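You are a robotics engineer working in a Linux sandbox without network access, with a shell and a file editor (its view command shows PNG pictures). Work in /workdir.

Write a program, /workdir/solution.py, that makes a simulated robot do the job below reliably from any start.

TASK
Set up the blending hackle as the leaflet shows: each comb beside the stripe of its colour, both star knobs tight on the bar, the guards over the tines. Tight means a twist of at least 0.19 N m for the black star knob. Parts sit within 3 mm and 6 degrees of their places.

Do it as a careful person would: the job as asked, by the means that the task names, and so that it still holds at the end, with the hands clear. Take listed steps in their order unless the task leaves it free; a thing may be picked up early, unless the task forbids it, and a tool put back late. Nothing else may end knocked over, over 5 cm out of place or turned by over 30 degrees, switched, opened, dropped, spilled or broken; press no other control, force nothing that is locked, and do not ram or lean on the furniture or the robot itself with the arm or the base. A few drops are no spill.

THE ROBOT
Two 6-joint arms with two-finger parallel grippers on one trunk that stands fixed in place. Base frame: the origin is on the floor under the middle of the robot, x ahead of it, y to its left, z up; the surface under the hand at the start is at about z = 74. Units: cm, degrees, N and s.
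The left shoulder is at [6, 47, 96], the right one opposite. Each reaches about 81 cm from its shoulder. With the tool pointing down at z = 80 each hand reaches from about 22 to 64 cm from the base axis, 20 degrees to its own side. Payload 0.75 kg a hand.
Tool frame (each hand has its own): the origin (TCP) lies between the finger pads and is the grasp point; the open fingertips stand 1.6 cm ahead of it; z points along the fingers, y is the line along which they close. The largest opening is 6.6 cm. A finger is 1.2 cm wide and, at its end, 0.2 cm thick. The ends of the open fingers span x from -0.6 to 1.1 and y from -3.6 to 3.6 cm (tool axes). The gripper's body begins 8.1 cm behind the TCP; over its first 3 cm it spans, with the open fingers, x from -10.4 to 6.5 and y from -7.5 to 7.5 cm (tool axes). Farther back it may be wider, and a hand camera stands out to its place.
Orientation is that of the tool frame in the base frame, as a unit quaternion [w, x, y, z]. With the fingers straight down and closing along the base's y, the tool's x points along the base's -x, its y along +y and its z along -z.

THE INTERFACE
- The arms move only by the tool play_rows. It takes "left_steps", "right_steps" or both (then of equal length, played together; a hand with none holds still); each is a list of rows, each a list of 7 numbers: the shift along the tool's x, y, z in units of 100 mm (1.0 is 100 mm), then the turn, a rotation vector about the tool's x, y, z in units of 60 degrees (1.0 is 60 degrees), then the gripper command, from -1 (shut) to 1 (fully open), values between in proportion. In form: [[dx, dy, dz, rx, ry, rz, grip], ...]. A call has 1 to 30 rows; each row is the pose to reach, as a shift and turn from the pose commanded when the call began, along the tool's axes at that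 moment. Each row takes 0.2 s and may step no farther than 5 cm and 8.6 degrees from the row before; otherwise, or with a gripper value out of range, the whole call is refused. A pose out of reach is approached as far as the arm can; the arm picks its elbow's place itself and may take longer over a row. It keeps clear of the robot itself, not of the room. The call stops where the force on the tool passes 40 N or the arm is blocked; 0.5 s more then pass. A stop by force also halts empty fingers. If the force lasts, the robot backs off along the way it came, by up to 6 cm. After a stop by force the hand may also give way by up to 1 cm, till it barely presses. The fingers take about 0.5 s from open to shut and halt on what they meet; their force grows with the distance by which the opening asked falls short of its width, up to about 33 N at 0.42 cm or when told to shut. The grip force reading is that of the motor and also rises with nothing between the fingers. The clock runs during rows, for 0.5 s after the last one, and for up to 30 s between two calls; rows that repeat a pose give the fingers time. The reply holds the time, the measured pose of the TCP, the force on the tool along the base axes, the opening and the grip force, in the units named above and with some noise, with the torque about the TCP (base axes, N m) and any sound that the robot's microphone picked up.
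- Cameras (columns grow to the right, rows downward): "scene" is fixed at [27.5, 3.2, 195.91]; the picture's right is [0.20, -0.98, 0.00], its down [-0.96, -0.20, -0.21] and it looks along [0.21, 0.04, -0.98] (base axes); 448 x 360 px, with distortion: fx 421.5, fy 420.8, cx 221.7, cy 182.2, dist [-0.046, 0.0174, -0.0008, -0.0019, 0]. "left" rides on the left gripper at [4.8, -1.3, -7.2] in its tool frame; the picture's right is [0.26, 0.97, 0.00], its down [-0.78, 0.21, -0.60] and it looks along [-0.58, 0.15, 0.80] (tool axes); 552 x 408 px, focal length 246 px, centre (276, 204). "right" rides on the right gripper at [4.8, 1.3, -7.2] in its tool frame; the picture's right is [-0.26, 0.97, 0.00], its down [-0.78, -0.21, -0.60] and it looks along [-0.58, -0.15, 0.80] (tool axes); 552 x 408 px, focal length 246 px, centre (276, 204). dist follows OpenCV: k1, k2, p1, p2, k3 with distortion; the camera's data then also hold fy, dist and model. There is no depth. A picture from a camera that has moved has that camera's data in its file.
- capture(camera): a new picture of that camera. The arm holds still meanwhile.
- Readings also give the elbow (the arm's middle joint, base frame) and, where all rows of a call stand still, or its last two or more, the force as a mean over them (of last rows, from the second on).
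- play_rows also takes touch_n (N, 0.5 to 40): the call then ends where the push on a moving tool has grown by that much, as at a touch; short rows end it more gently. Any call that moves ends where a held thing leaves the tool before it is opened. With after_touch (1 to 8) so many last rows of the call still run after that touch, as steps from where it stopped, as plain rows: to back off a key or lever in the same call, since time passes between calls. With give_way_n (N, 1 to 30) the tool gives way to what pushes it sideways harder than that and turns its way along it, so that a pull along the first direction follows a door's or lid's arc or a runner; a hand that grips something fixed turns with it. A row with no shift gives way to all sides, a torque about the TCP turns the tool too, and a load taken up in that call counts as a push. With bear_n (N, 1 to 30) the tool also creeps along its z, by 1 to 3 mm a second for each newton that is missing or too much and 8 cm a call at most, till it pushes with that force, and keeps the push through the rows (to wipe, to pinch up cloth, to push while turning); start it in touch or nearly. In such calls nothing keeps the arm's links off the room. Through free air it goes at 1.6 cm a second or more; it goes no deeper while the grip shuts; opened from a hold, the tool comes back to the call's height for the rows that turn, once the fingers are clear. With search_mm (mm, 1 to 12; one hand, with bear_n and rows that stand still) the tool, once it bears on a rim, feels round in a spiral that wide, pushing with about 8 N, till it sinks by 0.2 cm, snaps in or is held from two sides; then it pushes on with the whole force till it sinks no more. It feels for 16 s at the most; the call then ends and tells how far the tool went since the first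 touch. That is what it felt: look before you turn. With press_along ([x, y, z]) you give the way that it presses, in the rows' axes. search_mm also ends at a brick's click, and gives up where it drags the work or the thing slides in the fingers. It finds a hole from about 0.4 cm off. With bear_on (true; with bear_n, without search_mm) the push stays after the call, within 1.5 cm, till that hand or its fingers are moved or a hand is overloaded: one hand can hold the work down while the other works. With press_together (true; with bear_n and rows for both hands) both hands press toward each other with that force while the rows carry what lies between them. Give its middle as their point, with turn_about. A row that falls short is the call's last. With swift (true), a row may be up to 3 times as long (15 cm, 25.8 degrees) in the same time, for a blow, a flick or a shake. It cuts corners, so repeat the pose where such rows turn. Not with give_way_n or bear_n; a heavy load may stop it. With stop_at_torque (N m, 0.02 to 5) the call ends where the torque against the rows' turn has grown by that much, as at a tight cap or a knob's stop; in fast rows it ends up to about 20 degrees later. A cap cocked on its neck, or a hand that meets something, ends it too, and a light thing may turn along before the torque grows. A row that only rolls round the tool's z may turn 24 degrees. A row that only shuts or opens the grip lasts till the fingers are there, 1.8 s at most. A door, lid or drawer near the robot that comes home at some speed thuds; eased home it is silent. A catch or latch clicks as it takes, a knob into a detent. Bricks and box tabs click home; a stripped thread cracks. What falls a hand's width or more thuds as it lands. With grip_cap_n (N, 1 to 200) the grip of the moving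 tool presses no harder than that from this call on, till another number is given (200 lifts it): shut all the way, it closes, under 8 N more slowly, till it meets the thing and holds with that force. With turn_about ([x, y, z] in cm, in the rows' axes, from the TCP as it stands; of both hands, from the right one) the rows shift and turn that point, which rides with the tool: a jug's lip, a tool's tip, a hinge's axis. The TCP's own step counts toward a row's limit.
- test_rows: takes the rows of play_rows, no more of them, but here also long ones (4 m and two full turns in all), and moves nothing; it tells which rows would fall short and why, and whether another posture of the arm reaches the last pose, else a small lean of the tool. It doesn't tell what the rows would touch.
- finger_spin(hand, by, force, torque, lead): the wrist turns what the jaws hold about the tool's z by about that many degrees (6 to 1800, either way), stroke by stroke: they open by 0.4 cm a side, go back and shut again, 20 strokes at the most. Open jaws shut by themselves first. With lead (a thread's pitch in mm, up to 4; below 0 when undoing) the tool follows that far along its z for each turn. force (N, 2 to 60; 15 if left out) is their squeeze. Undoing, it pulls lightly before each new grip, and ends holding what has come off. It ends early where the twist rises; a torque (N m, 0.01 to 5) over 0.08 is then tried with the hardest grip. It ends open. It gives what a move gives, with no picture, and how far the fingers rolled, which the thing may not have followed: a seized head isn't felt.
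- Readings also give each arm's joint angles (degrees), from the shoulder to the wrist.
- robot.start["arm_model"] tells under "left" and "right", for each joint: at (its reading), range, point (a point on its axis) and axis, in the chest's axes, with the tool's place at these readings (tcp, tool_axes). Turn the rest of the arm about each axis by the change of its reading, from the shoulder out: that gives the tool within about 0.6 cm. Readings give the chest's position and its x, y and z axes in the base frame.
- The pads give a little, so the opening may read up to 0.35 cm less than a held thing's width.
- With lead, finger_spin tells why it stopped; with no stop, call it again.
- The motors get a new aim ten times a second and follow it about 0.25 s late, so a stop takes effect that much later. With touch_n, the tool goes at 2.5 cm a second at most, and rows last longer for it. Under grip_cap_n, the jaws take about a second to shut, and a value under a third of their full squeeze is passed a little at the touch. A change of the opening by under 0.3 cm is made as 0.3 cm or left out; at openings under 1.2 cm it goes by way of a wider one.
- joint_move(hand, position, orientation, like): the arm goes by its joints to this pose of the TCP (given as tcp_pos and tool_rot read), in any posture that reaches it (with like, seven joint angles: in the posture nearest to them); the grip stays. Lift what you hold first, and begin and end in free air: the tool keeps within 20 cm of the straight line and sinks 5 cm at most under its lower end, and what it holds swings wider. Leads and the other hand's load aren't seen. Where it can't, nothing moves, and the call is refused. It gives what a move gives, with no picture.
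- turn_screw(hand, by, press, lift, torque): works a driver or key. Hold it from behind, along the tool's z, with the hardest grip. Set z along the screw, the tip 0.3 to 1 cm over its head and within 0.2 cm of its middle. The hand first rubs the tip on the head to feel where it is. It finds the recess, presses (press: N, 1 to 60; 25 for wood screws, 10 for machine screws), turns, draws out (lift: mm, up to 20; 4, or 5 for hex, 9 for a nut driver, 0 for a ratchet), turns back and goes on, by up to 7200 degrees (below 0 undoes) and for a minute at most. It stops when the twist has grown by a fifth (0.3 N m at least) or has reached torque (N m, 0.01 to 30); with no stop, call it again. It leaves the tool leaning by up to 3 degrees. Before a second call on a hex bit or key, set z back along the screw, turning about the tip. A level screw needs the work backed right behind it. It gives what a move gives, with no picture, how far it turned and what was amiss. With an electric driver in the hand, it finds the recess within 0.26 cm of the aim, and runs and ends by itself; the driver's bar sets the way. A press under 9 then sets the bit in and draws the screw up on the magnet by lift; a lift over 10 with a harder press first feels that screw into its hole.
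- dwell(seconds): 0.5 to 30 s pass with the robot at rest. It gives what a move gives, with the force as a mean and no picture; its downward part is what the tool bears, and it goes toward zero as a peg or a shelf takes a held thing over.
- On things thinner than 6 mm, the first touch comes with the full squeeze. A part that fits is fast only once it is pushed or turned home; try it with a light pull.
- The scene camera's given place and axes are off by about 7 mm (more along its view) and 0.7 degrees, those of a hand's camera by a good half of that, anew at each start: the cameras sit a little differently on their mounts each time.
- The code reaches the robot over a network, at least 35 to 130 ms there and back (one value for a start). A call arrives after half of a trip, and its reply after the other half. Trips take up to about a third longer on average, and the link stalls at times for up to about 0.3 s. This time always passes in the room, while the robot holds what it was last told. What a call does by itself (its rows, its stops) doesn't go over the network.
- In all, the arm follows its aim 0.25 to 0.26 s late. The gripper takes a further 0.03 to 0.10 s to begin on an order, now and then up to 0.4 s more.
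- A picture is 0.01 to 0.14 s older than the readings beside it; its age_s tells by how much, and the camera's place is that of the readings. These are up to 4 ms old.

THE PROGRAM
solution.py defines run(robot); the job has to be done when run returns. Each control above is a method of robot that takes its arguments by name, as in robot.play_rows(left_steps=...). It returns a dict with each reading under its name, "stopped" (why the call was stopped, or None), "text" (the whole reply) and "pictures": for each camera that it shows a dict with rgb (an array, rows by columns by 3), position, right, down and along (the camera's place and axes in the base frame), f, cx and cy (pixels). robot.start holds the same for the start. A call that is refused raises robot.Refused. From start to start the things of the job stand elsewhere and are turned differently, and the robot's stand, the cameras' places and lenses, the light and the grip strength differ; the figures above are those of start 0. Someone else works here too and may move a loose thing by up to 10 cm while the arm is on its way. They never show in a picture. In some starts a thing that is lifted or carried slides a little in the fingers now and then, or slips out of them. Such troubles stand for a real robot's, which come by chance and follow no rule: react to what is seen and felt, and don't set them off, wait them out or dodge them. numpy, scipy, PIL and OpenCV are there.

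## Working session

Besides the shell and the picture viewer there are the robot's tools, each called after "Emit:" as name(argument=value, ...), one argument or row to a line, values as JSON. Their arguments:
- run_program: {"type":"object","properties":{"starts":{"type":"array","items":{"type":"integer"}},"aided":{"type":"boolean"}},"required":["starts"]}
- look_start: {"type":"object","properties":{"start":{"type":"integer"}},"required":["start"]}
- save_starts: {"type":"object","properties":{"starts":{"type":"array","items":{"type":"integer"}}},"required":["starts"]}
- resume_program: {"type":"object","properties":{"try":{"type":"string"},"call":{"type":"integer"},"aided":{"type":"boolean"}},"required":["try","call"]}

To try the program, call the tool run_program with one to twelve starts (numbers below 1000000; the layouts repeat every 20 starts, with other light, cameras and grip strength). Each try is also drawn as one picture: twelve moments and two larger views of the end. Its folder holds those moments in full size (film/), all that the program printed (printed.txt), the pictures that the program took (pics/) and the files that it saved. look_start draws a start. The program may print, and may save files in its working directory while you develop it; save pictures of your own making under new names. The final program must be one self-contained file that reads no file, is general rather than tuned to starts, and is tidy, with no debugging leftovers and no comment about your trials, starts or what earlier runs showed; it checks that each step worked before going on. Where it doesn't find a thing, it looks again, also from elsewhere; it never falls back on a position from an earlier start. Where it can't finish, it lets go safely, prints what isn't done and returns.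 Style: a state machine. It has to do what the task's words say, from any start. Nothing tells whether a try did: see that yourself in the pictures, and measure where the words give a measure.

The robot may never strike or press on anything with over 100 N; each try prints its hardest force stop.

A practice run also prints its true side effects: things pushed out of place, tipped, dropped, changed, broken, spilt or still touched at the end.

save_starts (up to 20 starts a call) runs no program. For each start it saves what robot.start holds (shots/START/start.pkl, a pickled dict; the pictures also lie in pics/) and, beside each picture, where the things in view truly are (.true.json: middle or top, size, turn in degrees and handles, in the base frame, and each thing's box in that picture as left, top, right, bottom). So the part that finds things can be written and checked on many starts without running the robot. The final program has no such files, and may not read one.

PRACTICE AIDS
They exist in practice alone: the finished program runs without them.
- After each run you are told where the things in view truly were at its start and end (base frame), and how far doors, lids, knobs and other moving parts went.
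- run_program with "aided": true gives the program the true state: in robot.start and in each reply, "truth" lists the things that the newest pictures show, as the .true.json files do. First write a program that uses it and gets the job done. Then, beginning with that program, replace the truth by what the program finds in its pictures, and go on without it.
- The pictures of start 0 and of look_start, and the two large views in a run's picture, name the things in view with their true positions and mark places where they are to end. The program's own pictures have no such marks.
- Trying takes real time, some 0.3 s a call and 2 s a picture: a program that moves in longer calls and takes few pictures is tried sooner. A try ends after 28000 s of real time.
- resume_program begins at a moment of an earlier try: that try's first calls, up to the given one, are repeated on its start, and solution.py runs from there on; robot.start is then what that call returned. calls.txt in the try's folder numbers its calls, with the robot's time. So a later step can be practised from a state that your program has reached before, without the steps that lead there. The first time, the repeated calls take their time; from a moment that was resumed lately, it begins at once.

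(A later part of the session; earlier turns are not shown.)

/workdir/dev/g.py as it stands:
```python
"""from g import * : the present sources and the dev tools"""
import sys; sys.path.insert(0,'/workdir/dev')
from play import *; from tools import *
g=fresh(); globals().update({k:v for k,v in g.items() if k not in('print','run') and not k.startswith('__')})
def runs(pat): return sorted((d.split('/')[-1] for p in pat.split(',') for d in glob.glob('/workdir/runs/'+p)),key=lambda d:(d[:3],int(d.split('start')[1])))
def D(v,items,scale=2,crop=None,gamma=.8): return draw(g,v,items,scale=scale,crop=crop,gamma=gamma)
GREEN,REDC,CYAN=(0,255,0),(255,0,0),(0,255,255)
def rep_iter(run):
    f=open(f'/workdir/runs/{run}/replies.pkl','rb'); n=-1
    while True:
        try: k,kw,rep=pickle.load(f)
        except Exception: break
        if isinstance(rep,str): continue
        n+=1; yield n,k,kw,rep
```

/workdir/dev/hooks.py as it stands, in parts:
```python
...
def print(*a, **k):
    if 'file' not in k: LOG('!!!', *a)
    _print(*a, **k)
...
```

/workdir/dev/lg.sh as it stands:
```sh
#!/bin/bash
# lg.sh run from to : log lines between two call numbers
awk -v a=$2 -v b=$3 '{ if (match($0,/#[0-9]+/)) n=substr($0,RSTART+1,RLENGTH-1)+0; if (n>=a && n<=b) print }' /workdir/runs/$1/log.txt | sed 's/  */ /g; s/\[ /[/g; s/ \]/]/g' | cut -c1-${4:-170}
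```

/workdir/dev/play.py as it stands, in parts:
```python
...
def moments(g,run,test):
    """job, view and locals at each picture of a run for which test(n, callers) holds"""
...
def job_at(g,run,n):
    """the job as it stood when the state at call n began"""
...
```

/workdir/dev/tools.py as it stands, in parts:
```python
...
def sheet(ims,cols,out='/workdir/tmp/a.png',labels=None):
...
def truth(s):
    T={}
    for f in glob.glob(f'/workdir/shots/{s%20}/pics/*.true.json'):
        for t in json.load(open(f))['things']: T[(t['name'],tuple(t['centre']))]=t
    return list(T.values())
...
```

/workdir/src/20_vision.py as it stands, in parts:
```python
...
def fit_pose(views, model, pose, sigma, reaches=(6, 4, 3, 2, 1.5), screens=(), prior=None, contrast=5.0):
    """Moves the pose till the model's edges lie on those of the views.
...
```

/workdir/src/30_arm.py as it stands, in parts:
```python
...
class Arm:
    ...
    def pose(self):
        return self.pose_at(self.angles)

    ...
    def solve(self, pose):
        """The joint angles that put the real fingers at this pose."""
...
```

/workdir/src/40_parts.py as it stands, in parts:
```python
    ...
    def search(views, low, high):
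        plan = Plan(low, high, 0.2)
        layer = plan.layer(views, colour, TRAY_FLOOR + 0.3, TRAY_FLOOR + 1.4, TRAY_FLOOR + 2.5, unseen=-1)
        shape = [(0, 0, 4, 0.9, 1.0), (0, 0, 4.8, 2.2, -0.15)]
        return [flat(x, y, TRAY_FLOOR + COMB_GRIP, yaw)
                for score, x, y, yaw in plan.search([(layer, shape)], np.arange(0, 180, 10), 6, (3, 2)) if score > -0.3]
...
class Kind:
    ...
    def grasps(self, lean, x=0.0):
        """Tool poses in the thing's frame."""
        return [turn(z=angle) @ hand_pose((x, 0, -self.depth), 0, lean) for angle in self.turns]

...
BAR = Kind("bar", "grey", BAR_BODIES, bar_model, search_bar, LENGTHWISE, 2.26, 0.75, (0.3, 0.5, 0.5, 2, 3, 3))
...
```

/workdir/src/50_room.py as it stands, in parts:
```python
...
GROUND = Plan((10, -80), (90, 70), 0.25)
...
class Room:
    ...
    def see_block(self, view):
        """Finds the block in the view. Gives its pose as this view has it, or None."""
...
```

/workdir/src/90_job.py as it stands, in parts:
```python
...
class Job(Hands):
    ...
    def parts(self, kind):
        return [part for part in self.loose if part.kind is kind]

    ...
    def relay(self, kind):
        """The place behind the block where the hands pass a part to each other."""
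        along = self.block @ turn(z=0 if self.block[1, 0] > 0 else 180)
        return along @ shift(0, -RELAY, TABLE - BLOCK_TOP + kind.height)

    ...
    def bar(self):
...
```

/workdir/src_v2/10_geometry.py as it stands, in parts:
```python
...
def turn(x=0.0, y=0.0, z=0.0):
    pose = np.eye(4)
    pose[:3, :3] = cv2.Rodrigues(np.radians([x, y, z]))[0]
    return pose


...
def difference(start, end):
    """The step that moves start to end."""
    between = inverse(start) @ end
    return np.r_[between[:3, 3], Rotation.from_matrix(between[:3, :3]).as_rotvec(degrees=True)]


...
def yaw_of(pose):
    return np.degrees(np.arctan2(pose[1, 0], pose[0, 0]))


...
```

View /workdir/tmp/a.png

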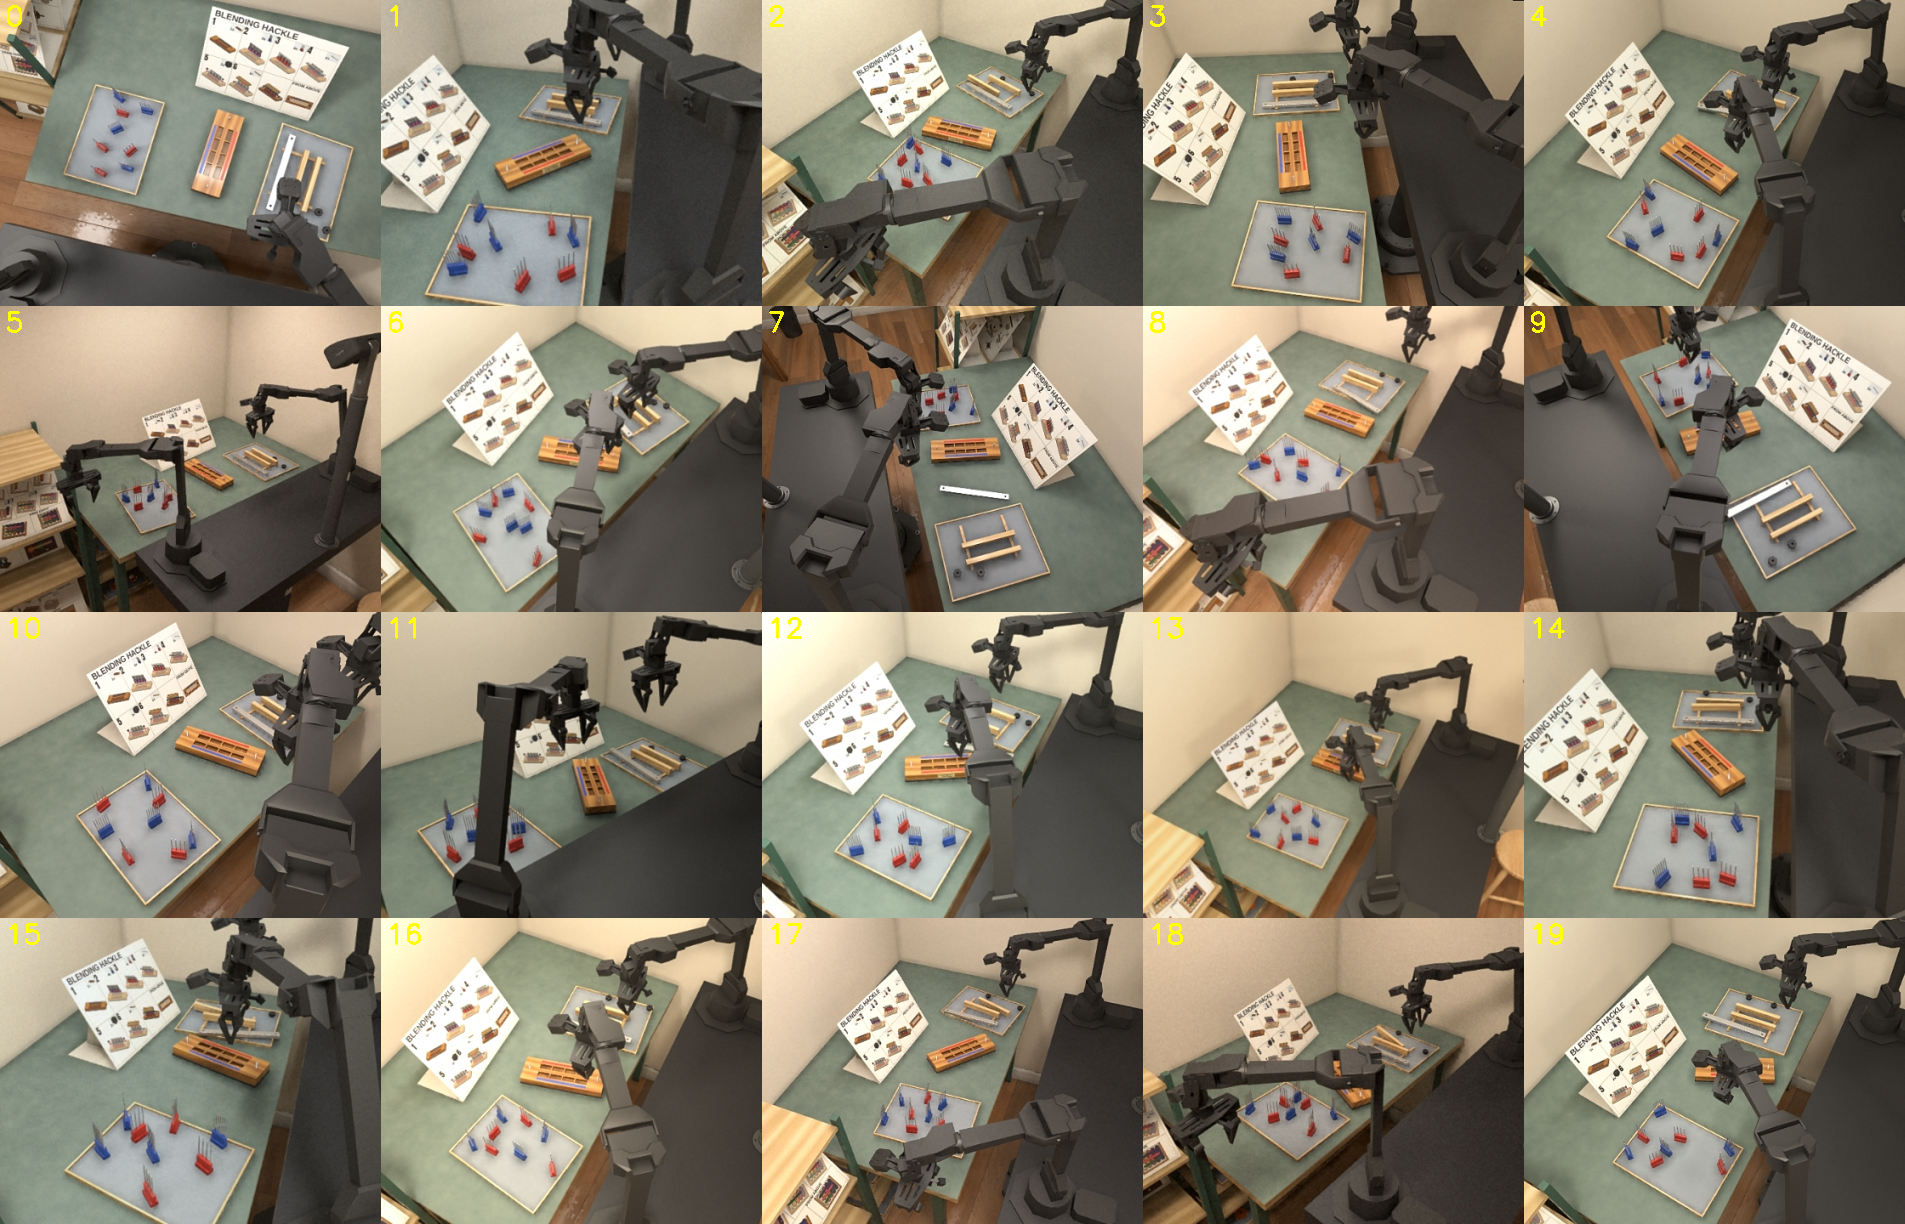

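```bash
cd /workdir && cat > tmp/l2.py <<'E'
import sys; sys.path.insert(0,'/workdir/dev')
from g import *
print(sorted({t['name'] for s in range(20) for t in tools.truth(s)}))
for s in range(20):
    print(s,[(t['name'][:12],t['centre'],t['size'],t['yaw']) for t in tools.truth(s) if not re.search('comb|knob|guard|bar|block',t['name'])][:2])
ims=[]
for run in runs('023_*'):
    j=job_at(g,run,16); b=j.bare
    cols=b.sum(0)*GROUND.cell; ys=GROUND.grid[0,:,1]
    print(run,j.edge,ys[cols>8].min(),ys[cols>8].max(),{k:v[:2,3].round(0).tolist() for k,v in j.trays.items()})
    ims.append(cv2.resize(np.dstack([b[::-1,::-1]*255]*3),None,fx=.6,fy=.6,interpolation=cv2.INTER_AREA))
sheet(ims,3,labels=runs('023_*'))
E
python tmp/l2.py
```

```text
['black star knob', 'clamp bar', 'coarse red comb', 'fine blue comb', 'hackle bar tray', 'hackle block', 'hackle comb tray', 'tine guard']
0 []
1 []
2 []
3 []
4 []
5 []
6 []
7 []
8 []
9 []
10 []
11 []
12 []
13 []
14 []
15 []
16 []
17 []
18 []
19 []
023_start0 32.125 -64.25 69.75 {1: [54.0, 35.0], -1: [52.0, -32.0]}
023_start2 31.625 -69.0 69.75 {1: [52.0, 27.0], -1: [54.0, -35.0]}
023_start3 27.125 -64.25 65.5 {1: [48.0, 34.0], -1: [50.0, -34.0]}
023_start4 26.875 -64.0 63.0 {1: [46.0, 32.0], -1: [48.0, -33.0]}
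023_start6 21.625 -63.25 63.75 {1: [42.0, 33.0], -1: [44.0, -34.0]}
023_start7 26.875 -62.75 63.5 {1: [47.0, 36.0], -1: [47.0, -34.0]}
023_start8 31.875 -80.0 69.75 {1: [52.0, 28.0], -1: [56.0, -33.0]}
023_start10 32.375 -63.5 69.75 {1: [52.0, 32.0], -1: [54.0, -33.0]}
023_start11 17.125 -63.75 62.0 {1: [39.0, 35.0], -1: [39.0, -35.0]}
023_start13 27.125 -68.0 69.75 {1: [49.0, 27.0], -1: [48.0, -35.0]}
```

View /workdir/tmp/a.png

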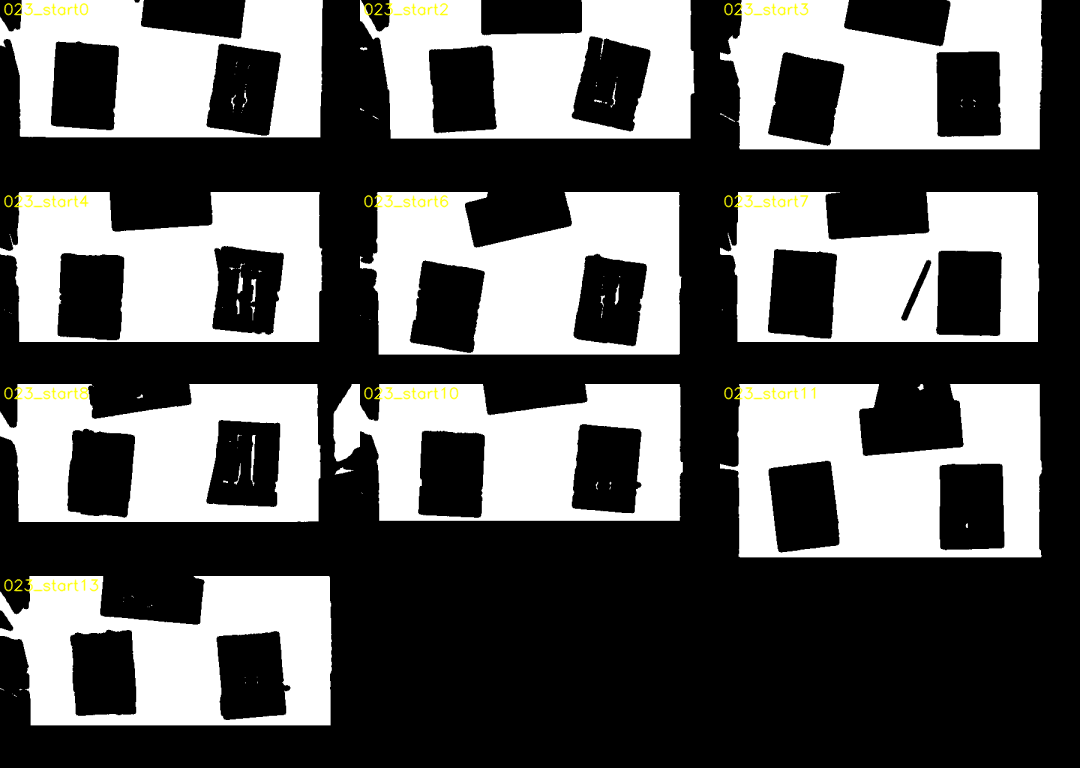

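```bash
cd /workdir && cat > tmp/b1.py <<'E'
import sys; sys.path.insert(0,'/workdir/dev')
from g import *
for run,n in [('023_start4',239),('023_start7',284),('023_start0',258),('023_start8',293),('023_start11',238)]:
    j=job_at(g,run,n); arm=j.right; bar=j.parts(BAR)[0]; bar.pose = bar.pose @ turn(z=0 if bar.pose[1, 0] > 0 else 180); wish=j.relay(BAR)
    print(run,'bar',bar.pose[:3,3],'%.0f'%yaw_of(bar.pose),'wish',wish[:3,3],'%.0f'%yaw_of(wish),'block',j.block[:2,3])
    for lean in (12,20,26,32):
        print('  ',lean,'put',arm.solve(wish@BAR.grasps(lean)[0]).round(0),'pick',[ (arm.solve(bar.pose@x).round(0).astype(int).tolist()) for x in BAR.grasps(lean)])
E
python tmp/b1.py
```

```text
023_start4 bar [ 52.11 -23.43  76.69] 11 wish [48.52  0.69 75.2 ] 100 block [37.87 -1.1 ]
   12 put [ 45.  79.  11.   9.  81. -53.] pick [[28, 40, 86, -6, 41, 23], [26, 55, 57, 2, 78, -164]]
   20 put [ 43.  71.  29.  17.  68. -59.] pick [[30, 37, 95, -13, 29, 30], [25, 63, 41, 4, 93, -165]]
   26 put [ 42.  67.  40.  24.  60. -66.] pick [[30, 35, 100, -24, 20, 41], [25, 76, 17, 6, 110, -164]]
   32 put [ 40.  64.  46.  32.  55. -73.] pick [[31, 35, 105, -47, 14, 65], [24, 80, 11, 7, 118, -163]]
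023_start7 bar [ 47.03 -54.97  75.04] 180 wish [47.14  3.11 75.2 ] 90 block [36.34  3.12]
   12 put [ 49.  79.  11.   5.  80. -41.] pick [[-9, 38, 94, -6, 58, 172], [-11, 29, 114, 3, 24, -16]]
   20 put [ 48.  70.  31.  12.  64. -47.] pick [[-9, 44, 85, -7, 70, 173], [-12, 27, 121, 16, 13, -31]]
   26 put [ 46.  65.  43.  19.  54. -54.] pick [[-8, 48, 78, -7, 78, 174], [-13, 26, 125, 62, 6, -77]]
   32 put [ 45.  62.  52.  28.  47. -63.] pick [[-8, 52, 71, -8, 87, 174], [-14, 26, 129, 130, 10, -145]]
023_start0 bar [ 53.21 -23.52  76.69] 172 wish [51.85 -1.95 75.2 ] 82 block [41.16 -0.44]
   12 put [ 43.  79.  11.   8.  79. -38.] pick [[25, 56, 54, 6, 78, -147], [30, 43, 81, -10, 45, 46]]
   20 put [ 41.  67.  36.  15.  60. -44.] pick [[23, 65, 39, 10, 92, -148], [32, 40, 88, -21, 36, 57]]
   26 put [ 40.  63.  47.  22.  51. -51.] pick [[22, 79, 11, 13, 110, -146], [34, 39, 93, -33, 31, 69]]
   32 put [ 38.  60.  55.  31.  43. -60.] pick [[21, 80, 11, 16, 114, -145], [35, 38, 97, -49, 27, 85]]
023_start8 bar [ 53.02 -20.55  76.49] 168 wish [50.67 -1.08 75.2 ] 85 block [39.9  -0.19]
   12 put [ 42.  79.  11.   9.  82. -43.] pick [[25, 59, 49, 8, 82, -143], [31, 46, 76, -10, 51, 51]]
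   20 put [ 40.  67.  38.  16.  63. -50.] pick [[24, 68, 32, 13, 97, -144], [34, 43, 83, -21, 43, 62]]
   26 put [ 39.  63.  48.  24.  54. -57.] pick [[22, 79, 11, 17, 111, -141], [35, 42, 87, -32, 39, 73]]
   32 put [ 37.  60.  55.  33.  47. -66.] pick [[21, 80, 11, 20, 115, -141], [37, 41, 91, -45, 36, 86]]
023_start11 bar [ 42.39 -26.41  75.48] 175 wish [42.24  0.94 75.2 ] 125 block [33.36 -5.21]
   12 put [ 48.  66.  38.  16.  72. -81.] pick [[25, 38, 94, 11, 57, -155], [32, 29, 112, -11, 29, 47]]
   20 put [ 45.  64.  43.  24.  69. -88.] pick [[23, 42, 87, 14, 67, -158], [35, 28, 117, -31, 22, 68]]
   26 put [ 43.  64.  45.  31.  68. -93.] pick [[22, 46, 81, 16, 75, -160], [37, 27, 121, -53, 20, 92]]
   32 put [ 41.  64.  47.  38.  67. -98.] pick [[21, 50, 75, 18, 83, -160], [39, 28, 124, -76, 22, 116]]
```

```bash
cd /workdir && ./dev/lg.sh 023_start6 630 660 170 | grep -v "see_block\|rows"; ./dev/lg.sh 023_start6 672 705 170 | grep -v "see_block\|rows" | tail -42 | cut -c1-140
```

```text
=== CHOOSE #630 t1190 real 1302
=== GUARD #630 t1190 real 1302
 sight #632r share 0.97 n 141 guard [43.75 -37.23 77.7] yaw 172 tilt 0 off [0.02 0.09 0.06 -0.35 0.2 0.08]
 #633 grip r 2.9 -> 2.91 0.1
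 #635 grip r 0.0 -> 1.5 33.4
 see_held #637r share 0.98 n 104 guard moved [-0.02 0.02 0.01 -0.43 0.06 0.24]
 see_held #639r share 0.93 n 106 guard moved [0.04 -0.11 0.06 -0.56 -2.8 0.47]
 aim #639r MISS [0.04 -0.38 4.08]
 see_held #641r share 0.89 n 103 guard moved [0.13 -0.2 0.37 -4.22 -2.73 0.38]
 aim #641r MISS [-0.28 0.08 3.21]
 see_held #643r share 0.85 n 100 guard moved [0.16 -0.21 0.51 -3.95 -1.69 0.44]
 aim #643r MISS [0.12 0.2 2.45]
 see_held #645r share 0.91 n 106 guard moved [0.09 -0.12 0.29 -1.07 -1.54 0.25]
 aim #645r MISS [0.25 0.2 2.23]
 see_held #647r share 0.86 n 107 guard moved [0.16 -0.17 0.57 -4.59 -0.37 0.35]
 aim #647r MISS [-0.28 -0.18 2.09]
 see_held #649r share 0.92 n 108 guard moved [0.02 -0.02 0.09 -1.15 -0.97 0.15]
 aim #649r MISS [0.16 0.07 1.7]
 aim #652r MISS [0.18 0.2 0.15]
 #653 grip r 2.9 -> 2.9 0.0
 seated #658r share 0.30 n 54 CONFIRM guard False denials 2 views 2 [-0.01 -0.04 0.03 -0.05 0.13 0.39]
!!! guard: the guard does not sit in its place
=== RECOVER #658 t1227 real 1344
=== SURVEY #658 t1227 real 1344
 seated #679l share 0.33 n 58 CONFIRM guard False denials 2 views 2 [-0. -0.04 -0.01 -0.03 0.05 -0.07]
 seated #679l share 0.09 n 8 CONFIRM guard False denials 2 views 2 [-0. -0. -0. -0. 0. -0.13]
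 spot blue comb edge 21.6 
 -> 0
 spot red comb edge 21.6 
 -> 0
 spot bar edge 21.6 
 -> 0
 spot share 0.48 n 47 guard edge 21.6 
 [44.63 -31.78 77.69] yaw 172 tilt 0 0.99 123
 [35.75 0.47 86.24] yaw -102 tilt 9 0.97 125
 [44.63 -31.78 77.71] yaw 172 tilt 0 0.99 123
 [36.96 -30.7 77.81] yaw 82 tilt 2 0.51 58
 [51.44 -32.73 77.79] yaw 172 tilt 1 0.83 64
 [47.75 -47.18 78.18] yaw 172 tilt 2 0.65 79
 [36.27 -45.47 77.88] yaw 172 tilt 1 0.64 79
 [52. -33.21 77.59] yaw 82 tilt 10 0.48 47
 -> 2
 spot knob edge 21.6 
 -> 0
=== CHOOSE #679 t1260 real 1366
=== GUARD #679 t1260 real 1366
 sight #681l share 0.91 n 130 guard [35.56 -0.36 85.78] yaw -102 tilt 2 off [0.86 -0.01 -0.46 2.41 -0.31 -0.02]
 #682 grip l 2.9 -> 2.86 0.1
 #684 grip l 0.0 -> 1.5 33.2
 see_held #686l share 0.81 n 156 guard moved [-0.03 0.05 0.48 -6.14 0.96 0.04]
 see_held #688l share 0.86 n 160 guard moved [0. 0. 0. 0. 0. 0.]
 aim #688l MISS [0.36 0.47 4.29]
 see_held #690l share 0.95 n 119 guard moved [0.01 0. -0.05 2.86 -0.11 -0.05]
 aim #690l MISS [0.07 0.13 3.01]
 see_held #692l share 0.90 n 178 guard moved [-0.01 -0.01 0.05 -1.91 0.14 0.05]
 aim #692l MISS [-0.22 -0.03 2.39]
 see_held #694l share 0.88 n 166 guard moved [-0. 0. 0. -0.25 0.05 0.04]
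 aim #694l MISS [0.24 -0.08 2.19]
 see_held #696l share 0.97 n 123 guard moved [0.01 0.01 -0.05 3. -0.12 -0.02]
 aim #696l MISS [0.01 -0.04 2.14]
 aim #698l MISS [0. 0.07 -0.06]
 #699 grip l 2.9 -> 2.9 0.0
 seated #704l share 0.48 n 83 CONFIRM guard False denials 2 views 2 [-0. -0.05 0.03 0.05 -0.02 -0.09]
!!! guard: the guard does not sit in its place
=== RECOVER #704 t1290 real 1395
real time 1395
```

```bash
cd /workdir && cat > tmp/g1.py <<'E'
import sys; sys.path.insert(0,'/workdir/dev')
from g import *
ims=[];L=[]
for j,v,loc in moments(g,'023_start6',lambda n,c: n in (656,658,702,704,681,641)):
    b=j.see_block(v); items=[]
    if v.chain[0]=='seated':
        seat=loc['seat']; items=[(b@seat,guard_model,GREEN)]
        f=fit_pose([v],guard_model,b@seat,[.5,.3,.3,6,3,2],(8,6,4,3,2,1.5)); items.append((f.pose,guard_model,REDC)); print(v.n,f.share,f.count,difference(b@seat,f.pose))
    elif v.arm.part: items=[(v.arm.pose@v.arm.hold,guard_model,GREEN)]
    ims.append(D(v,items,scale=1.15)); L.append(v.n)
sheet(ims,3,labels=L)
E
python tmp/g1.py
```

```text
656 0.9588235294117647 163 [-0.23  0.37 -0.13 -8.97  0.28  0.25]
658 0.8560606060606061 113 [-0.55  0.38  0.18 -8.89 -2.32  0.93]
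702 0.8853503184713376 139 [-0.05 -0.34  0.23  3.74  1.41  0.76]
704 0.9659090909090909 170 [-0.   -0.2  -0.1   7.98 -0.23  0.05]
```

View /workdir/tmp/a.png

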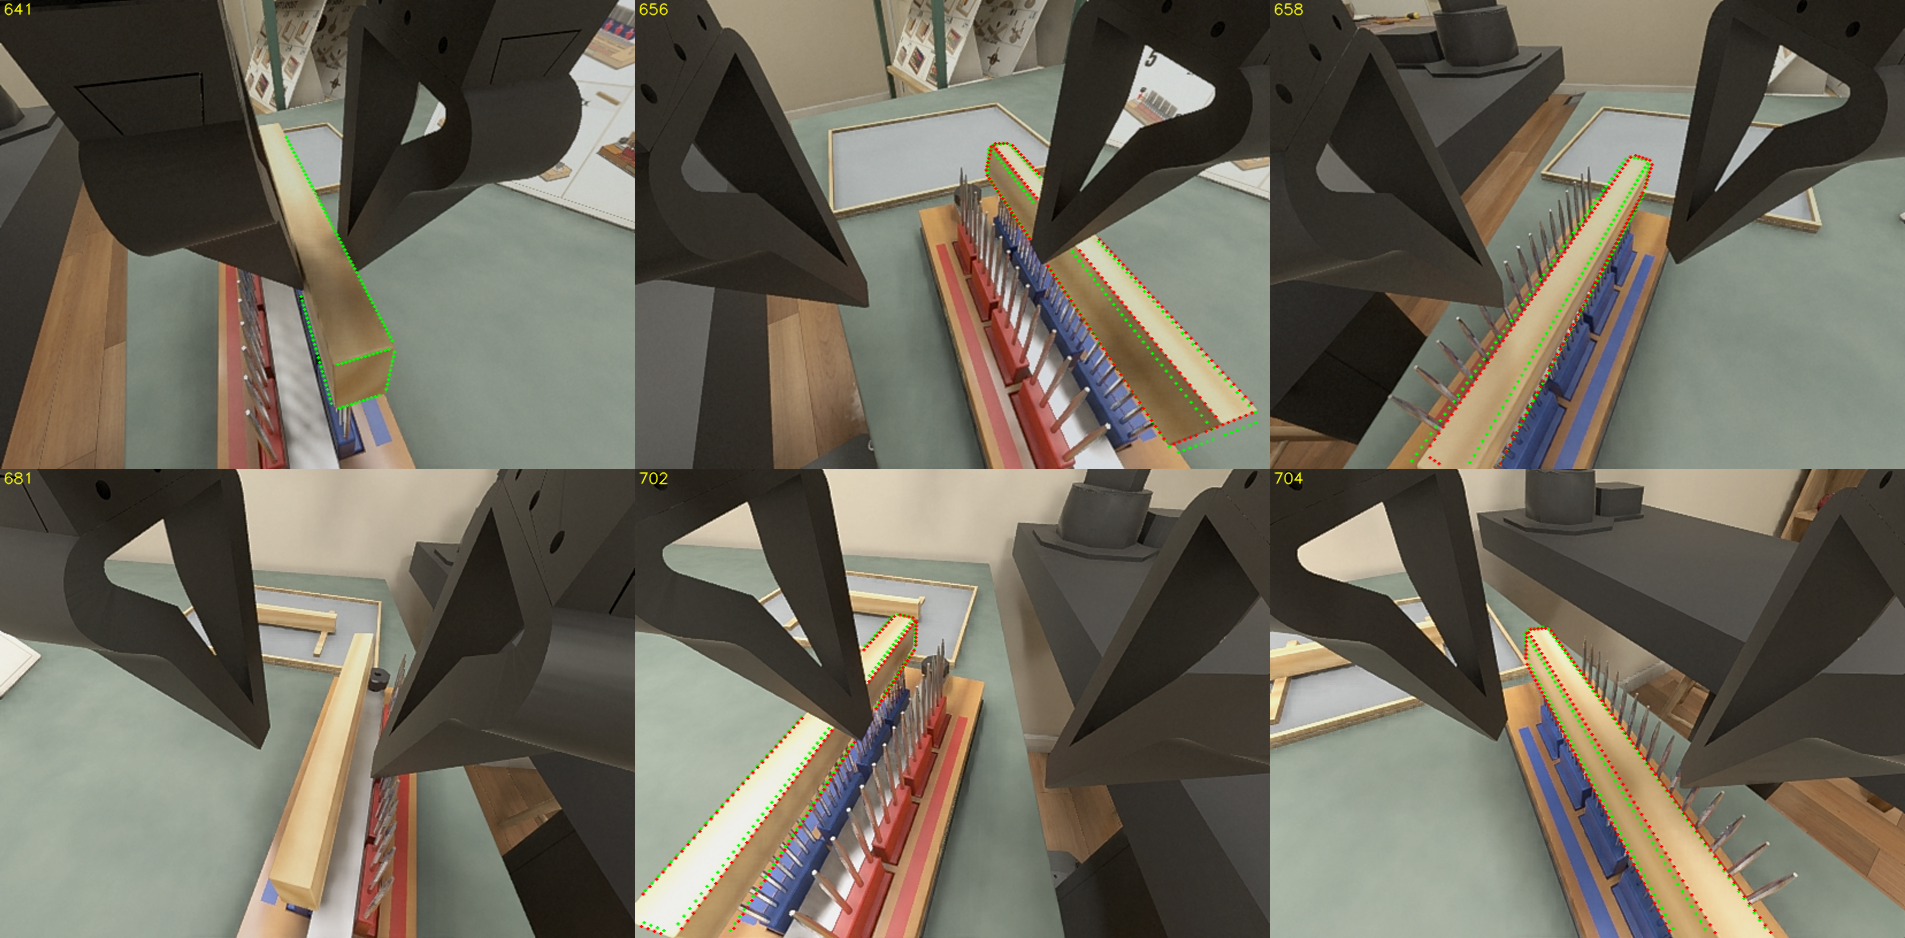

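```bash
cd /workdir && cat > tmp/g2.py <<'E'
import sys; sys.path.insert(0,'/workdir/dev')
from g import *
ims=[];L=[]
for j,v,loc in moments(g,'023_start11',lambda n,c: n in (318,321,326,328,)):
    ims.append(D(v,[],scale=1.15)); L.append(v.n)
for f in sorted(glob.glob('runs/023_start11/film/*'))[-2:]:
    ims.append(cv2.resize(cv2.imread(f)[...,::-1],(634,469))); L.append(f[-12:])
sheet(ims,3,labels=L)
E
python tmp/g2.py
```

```text
(no output)
```

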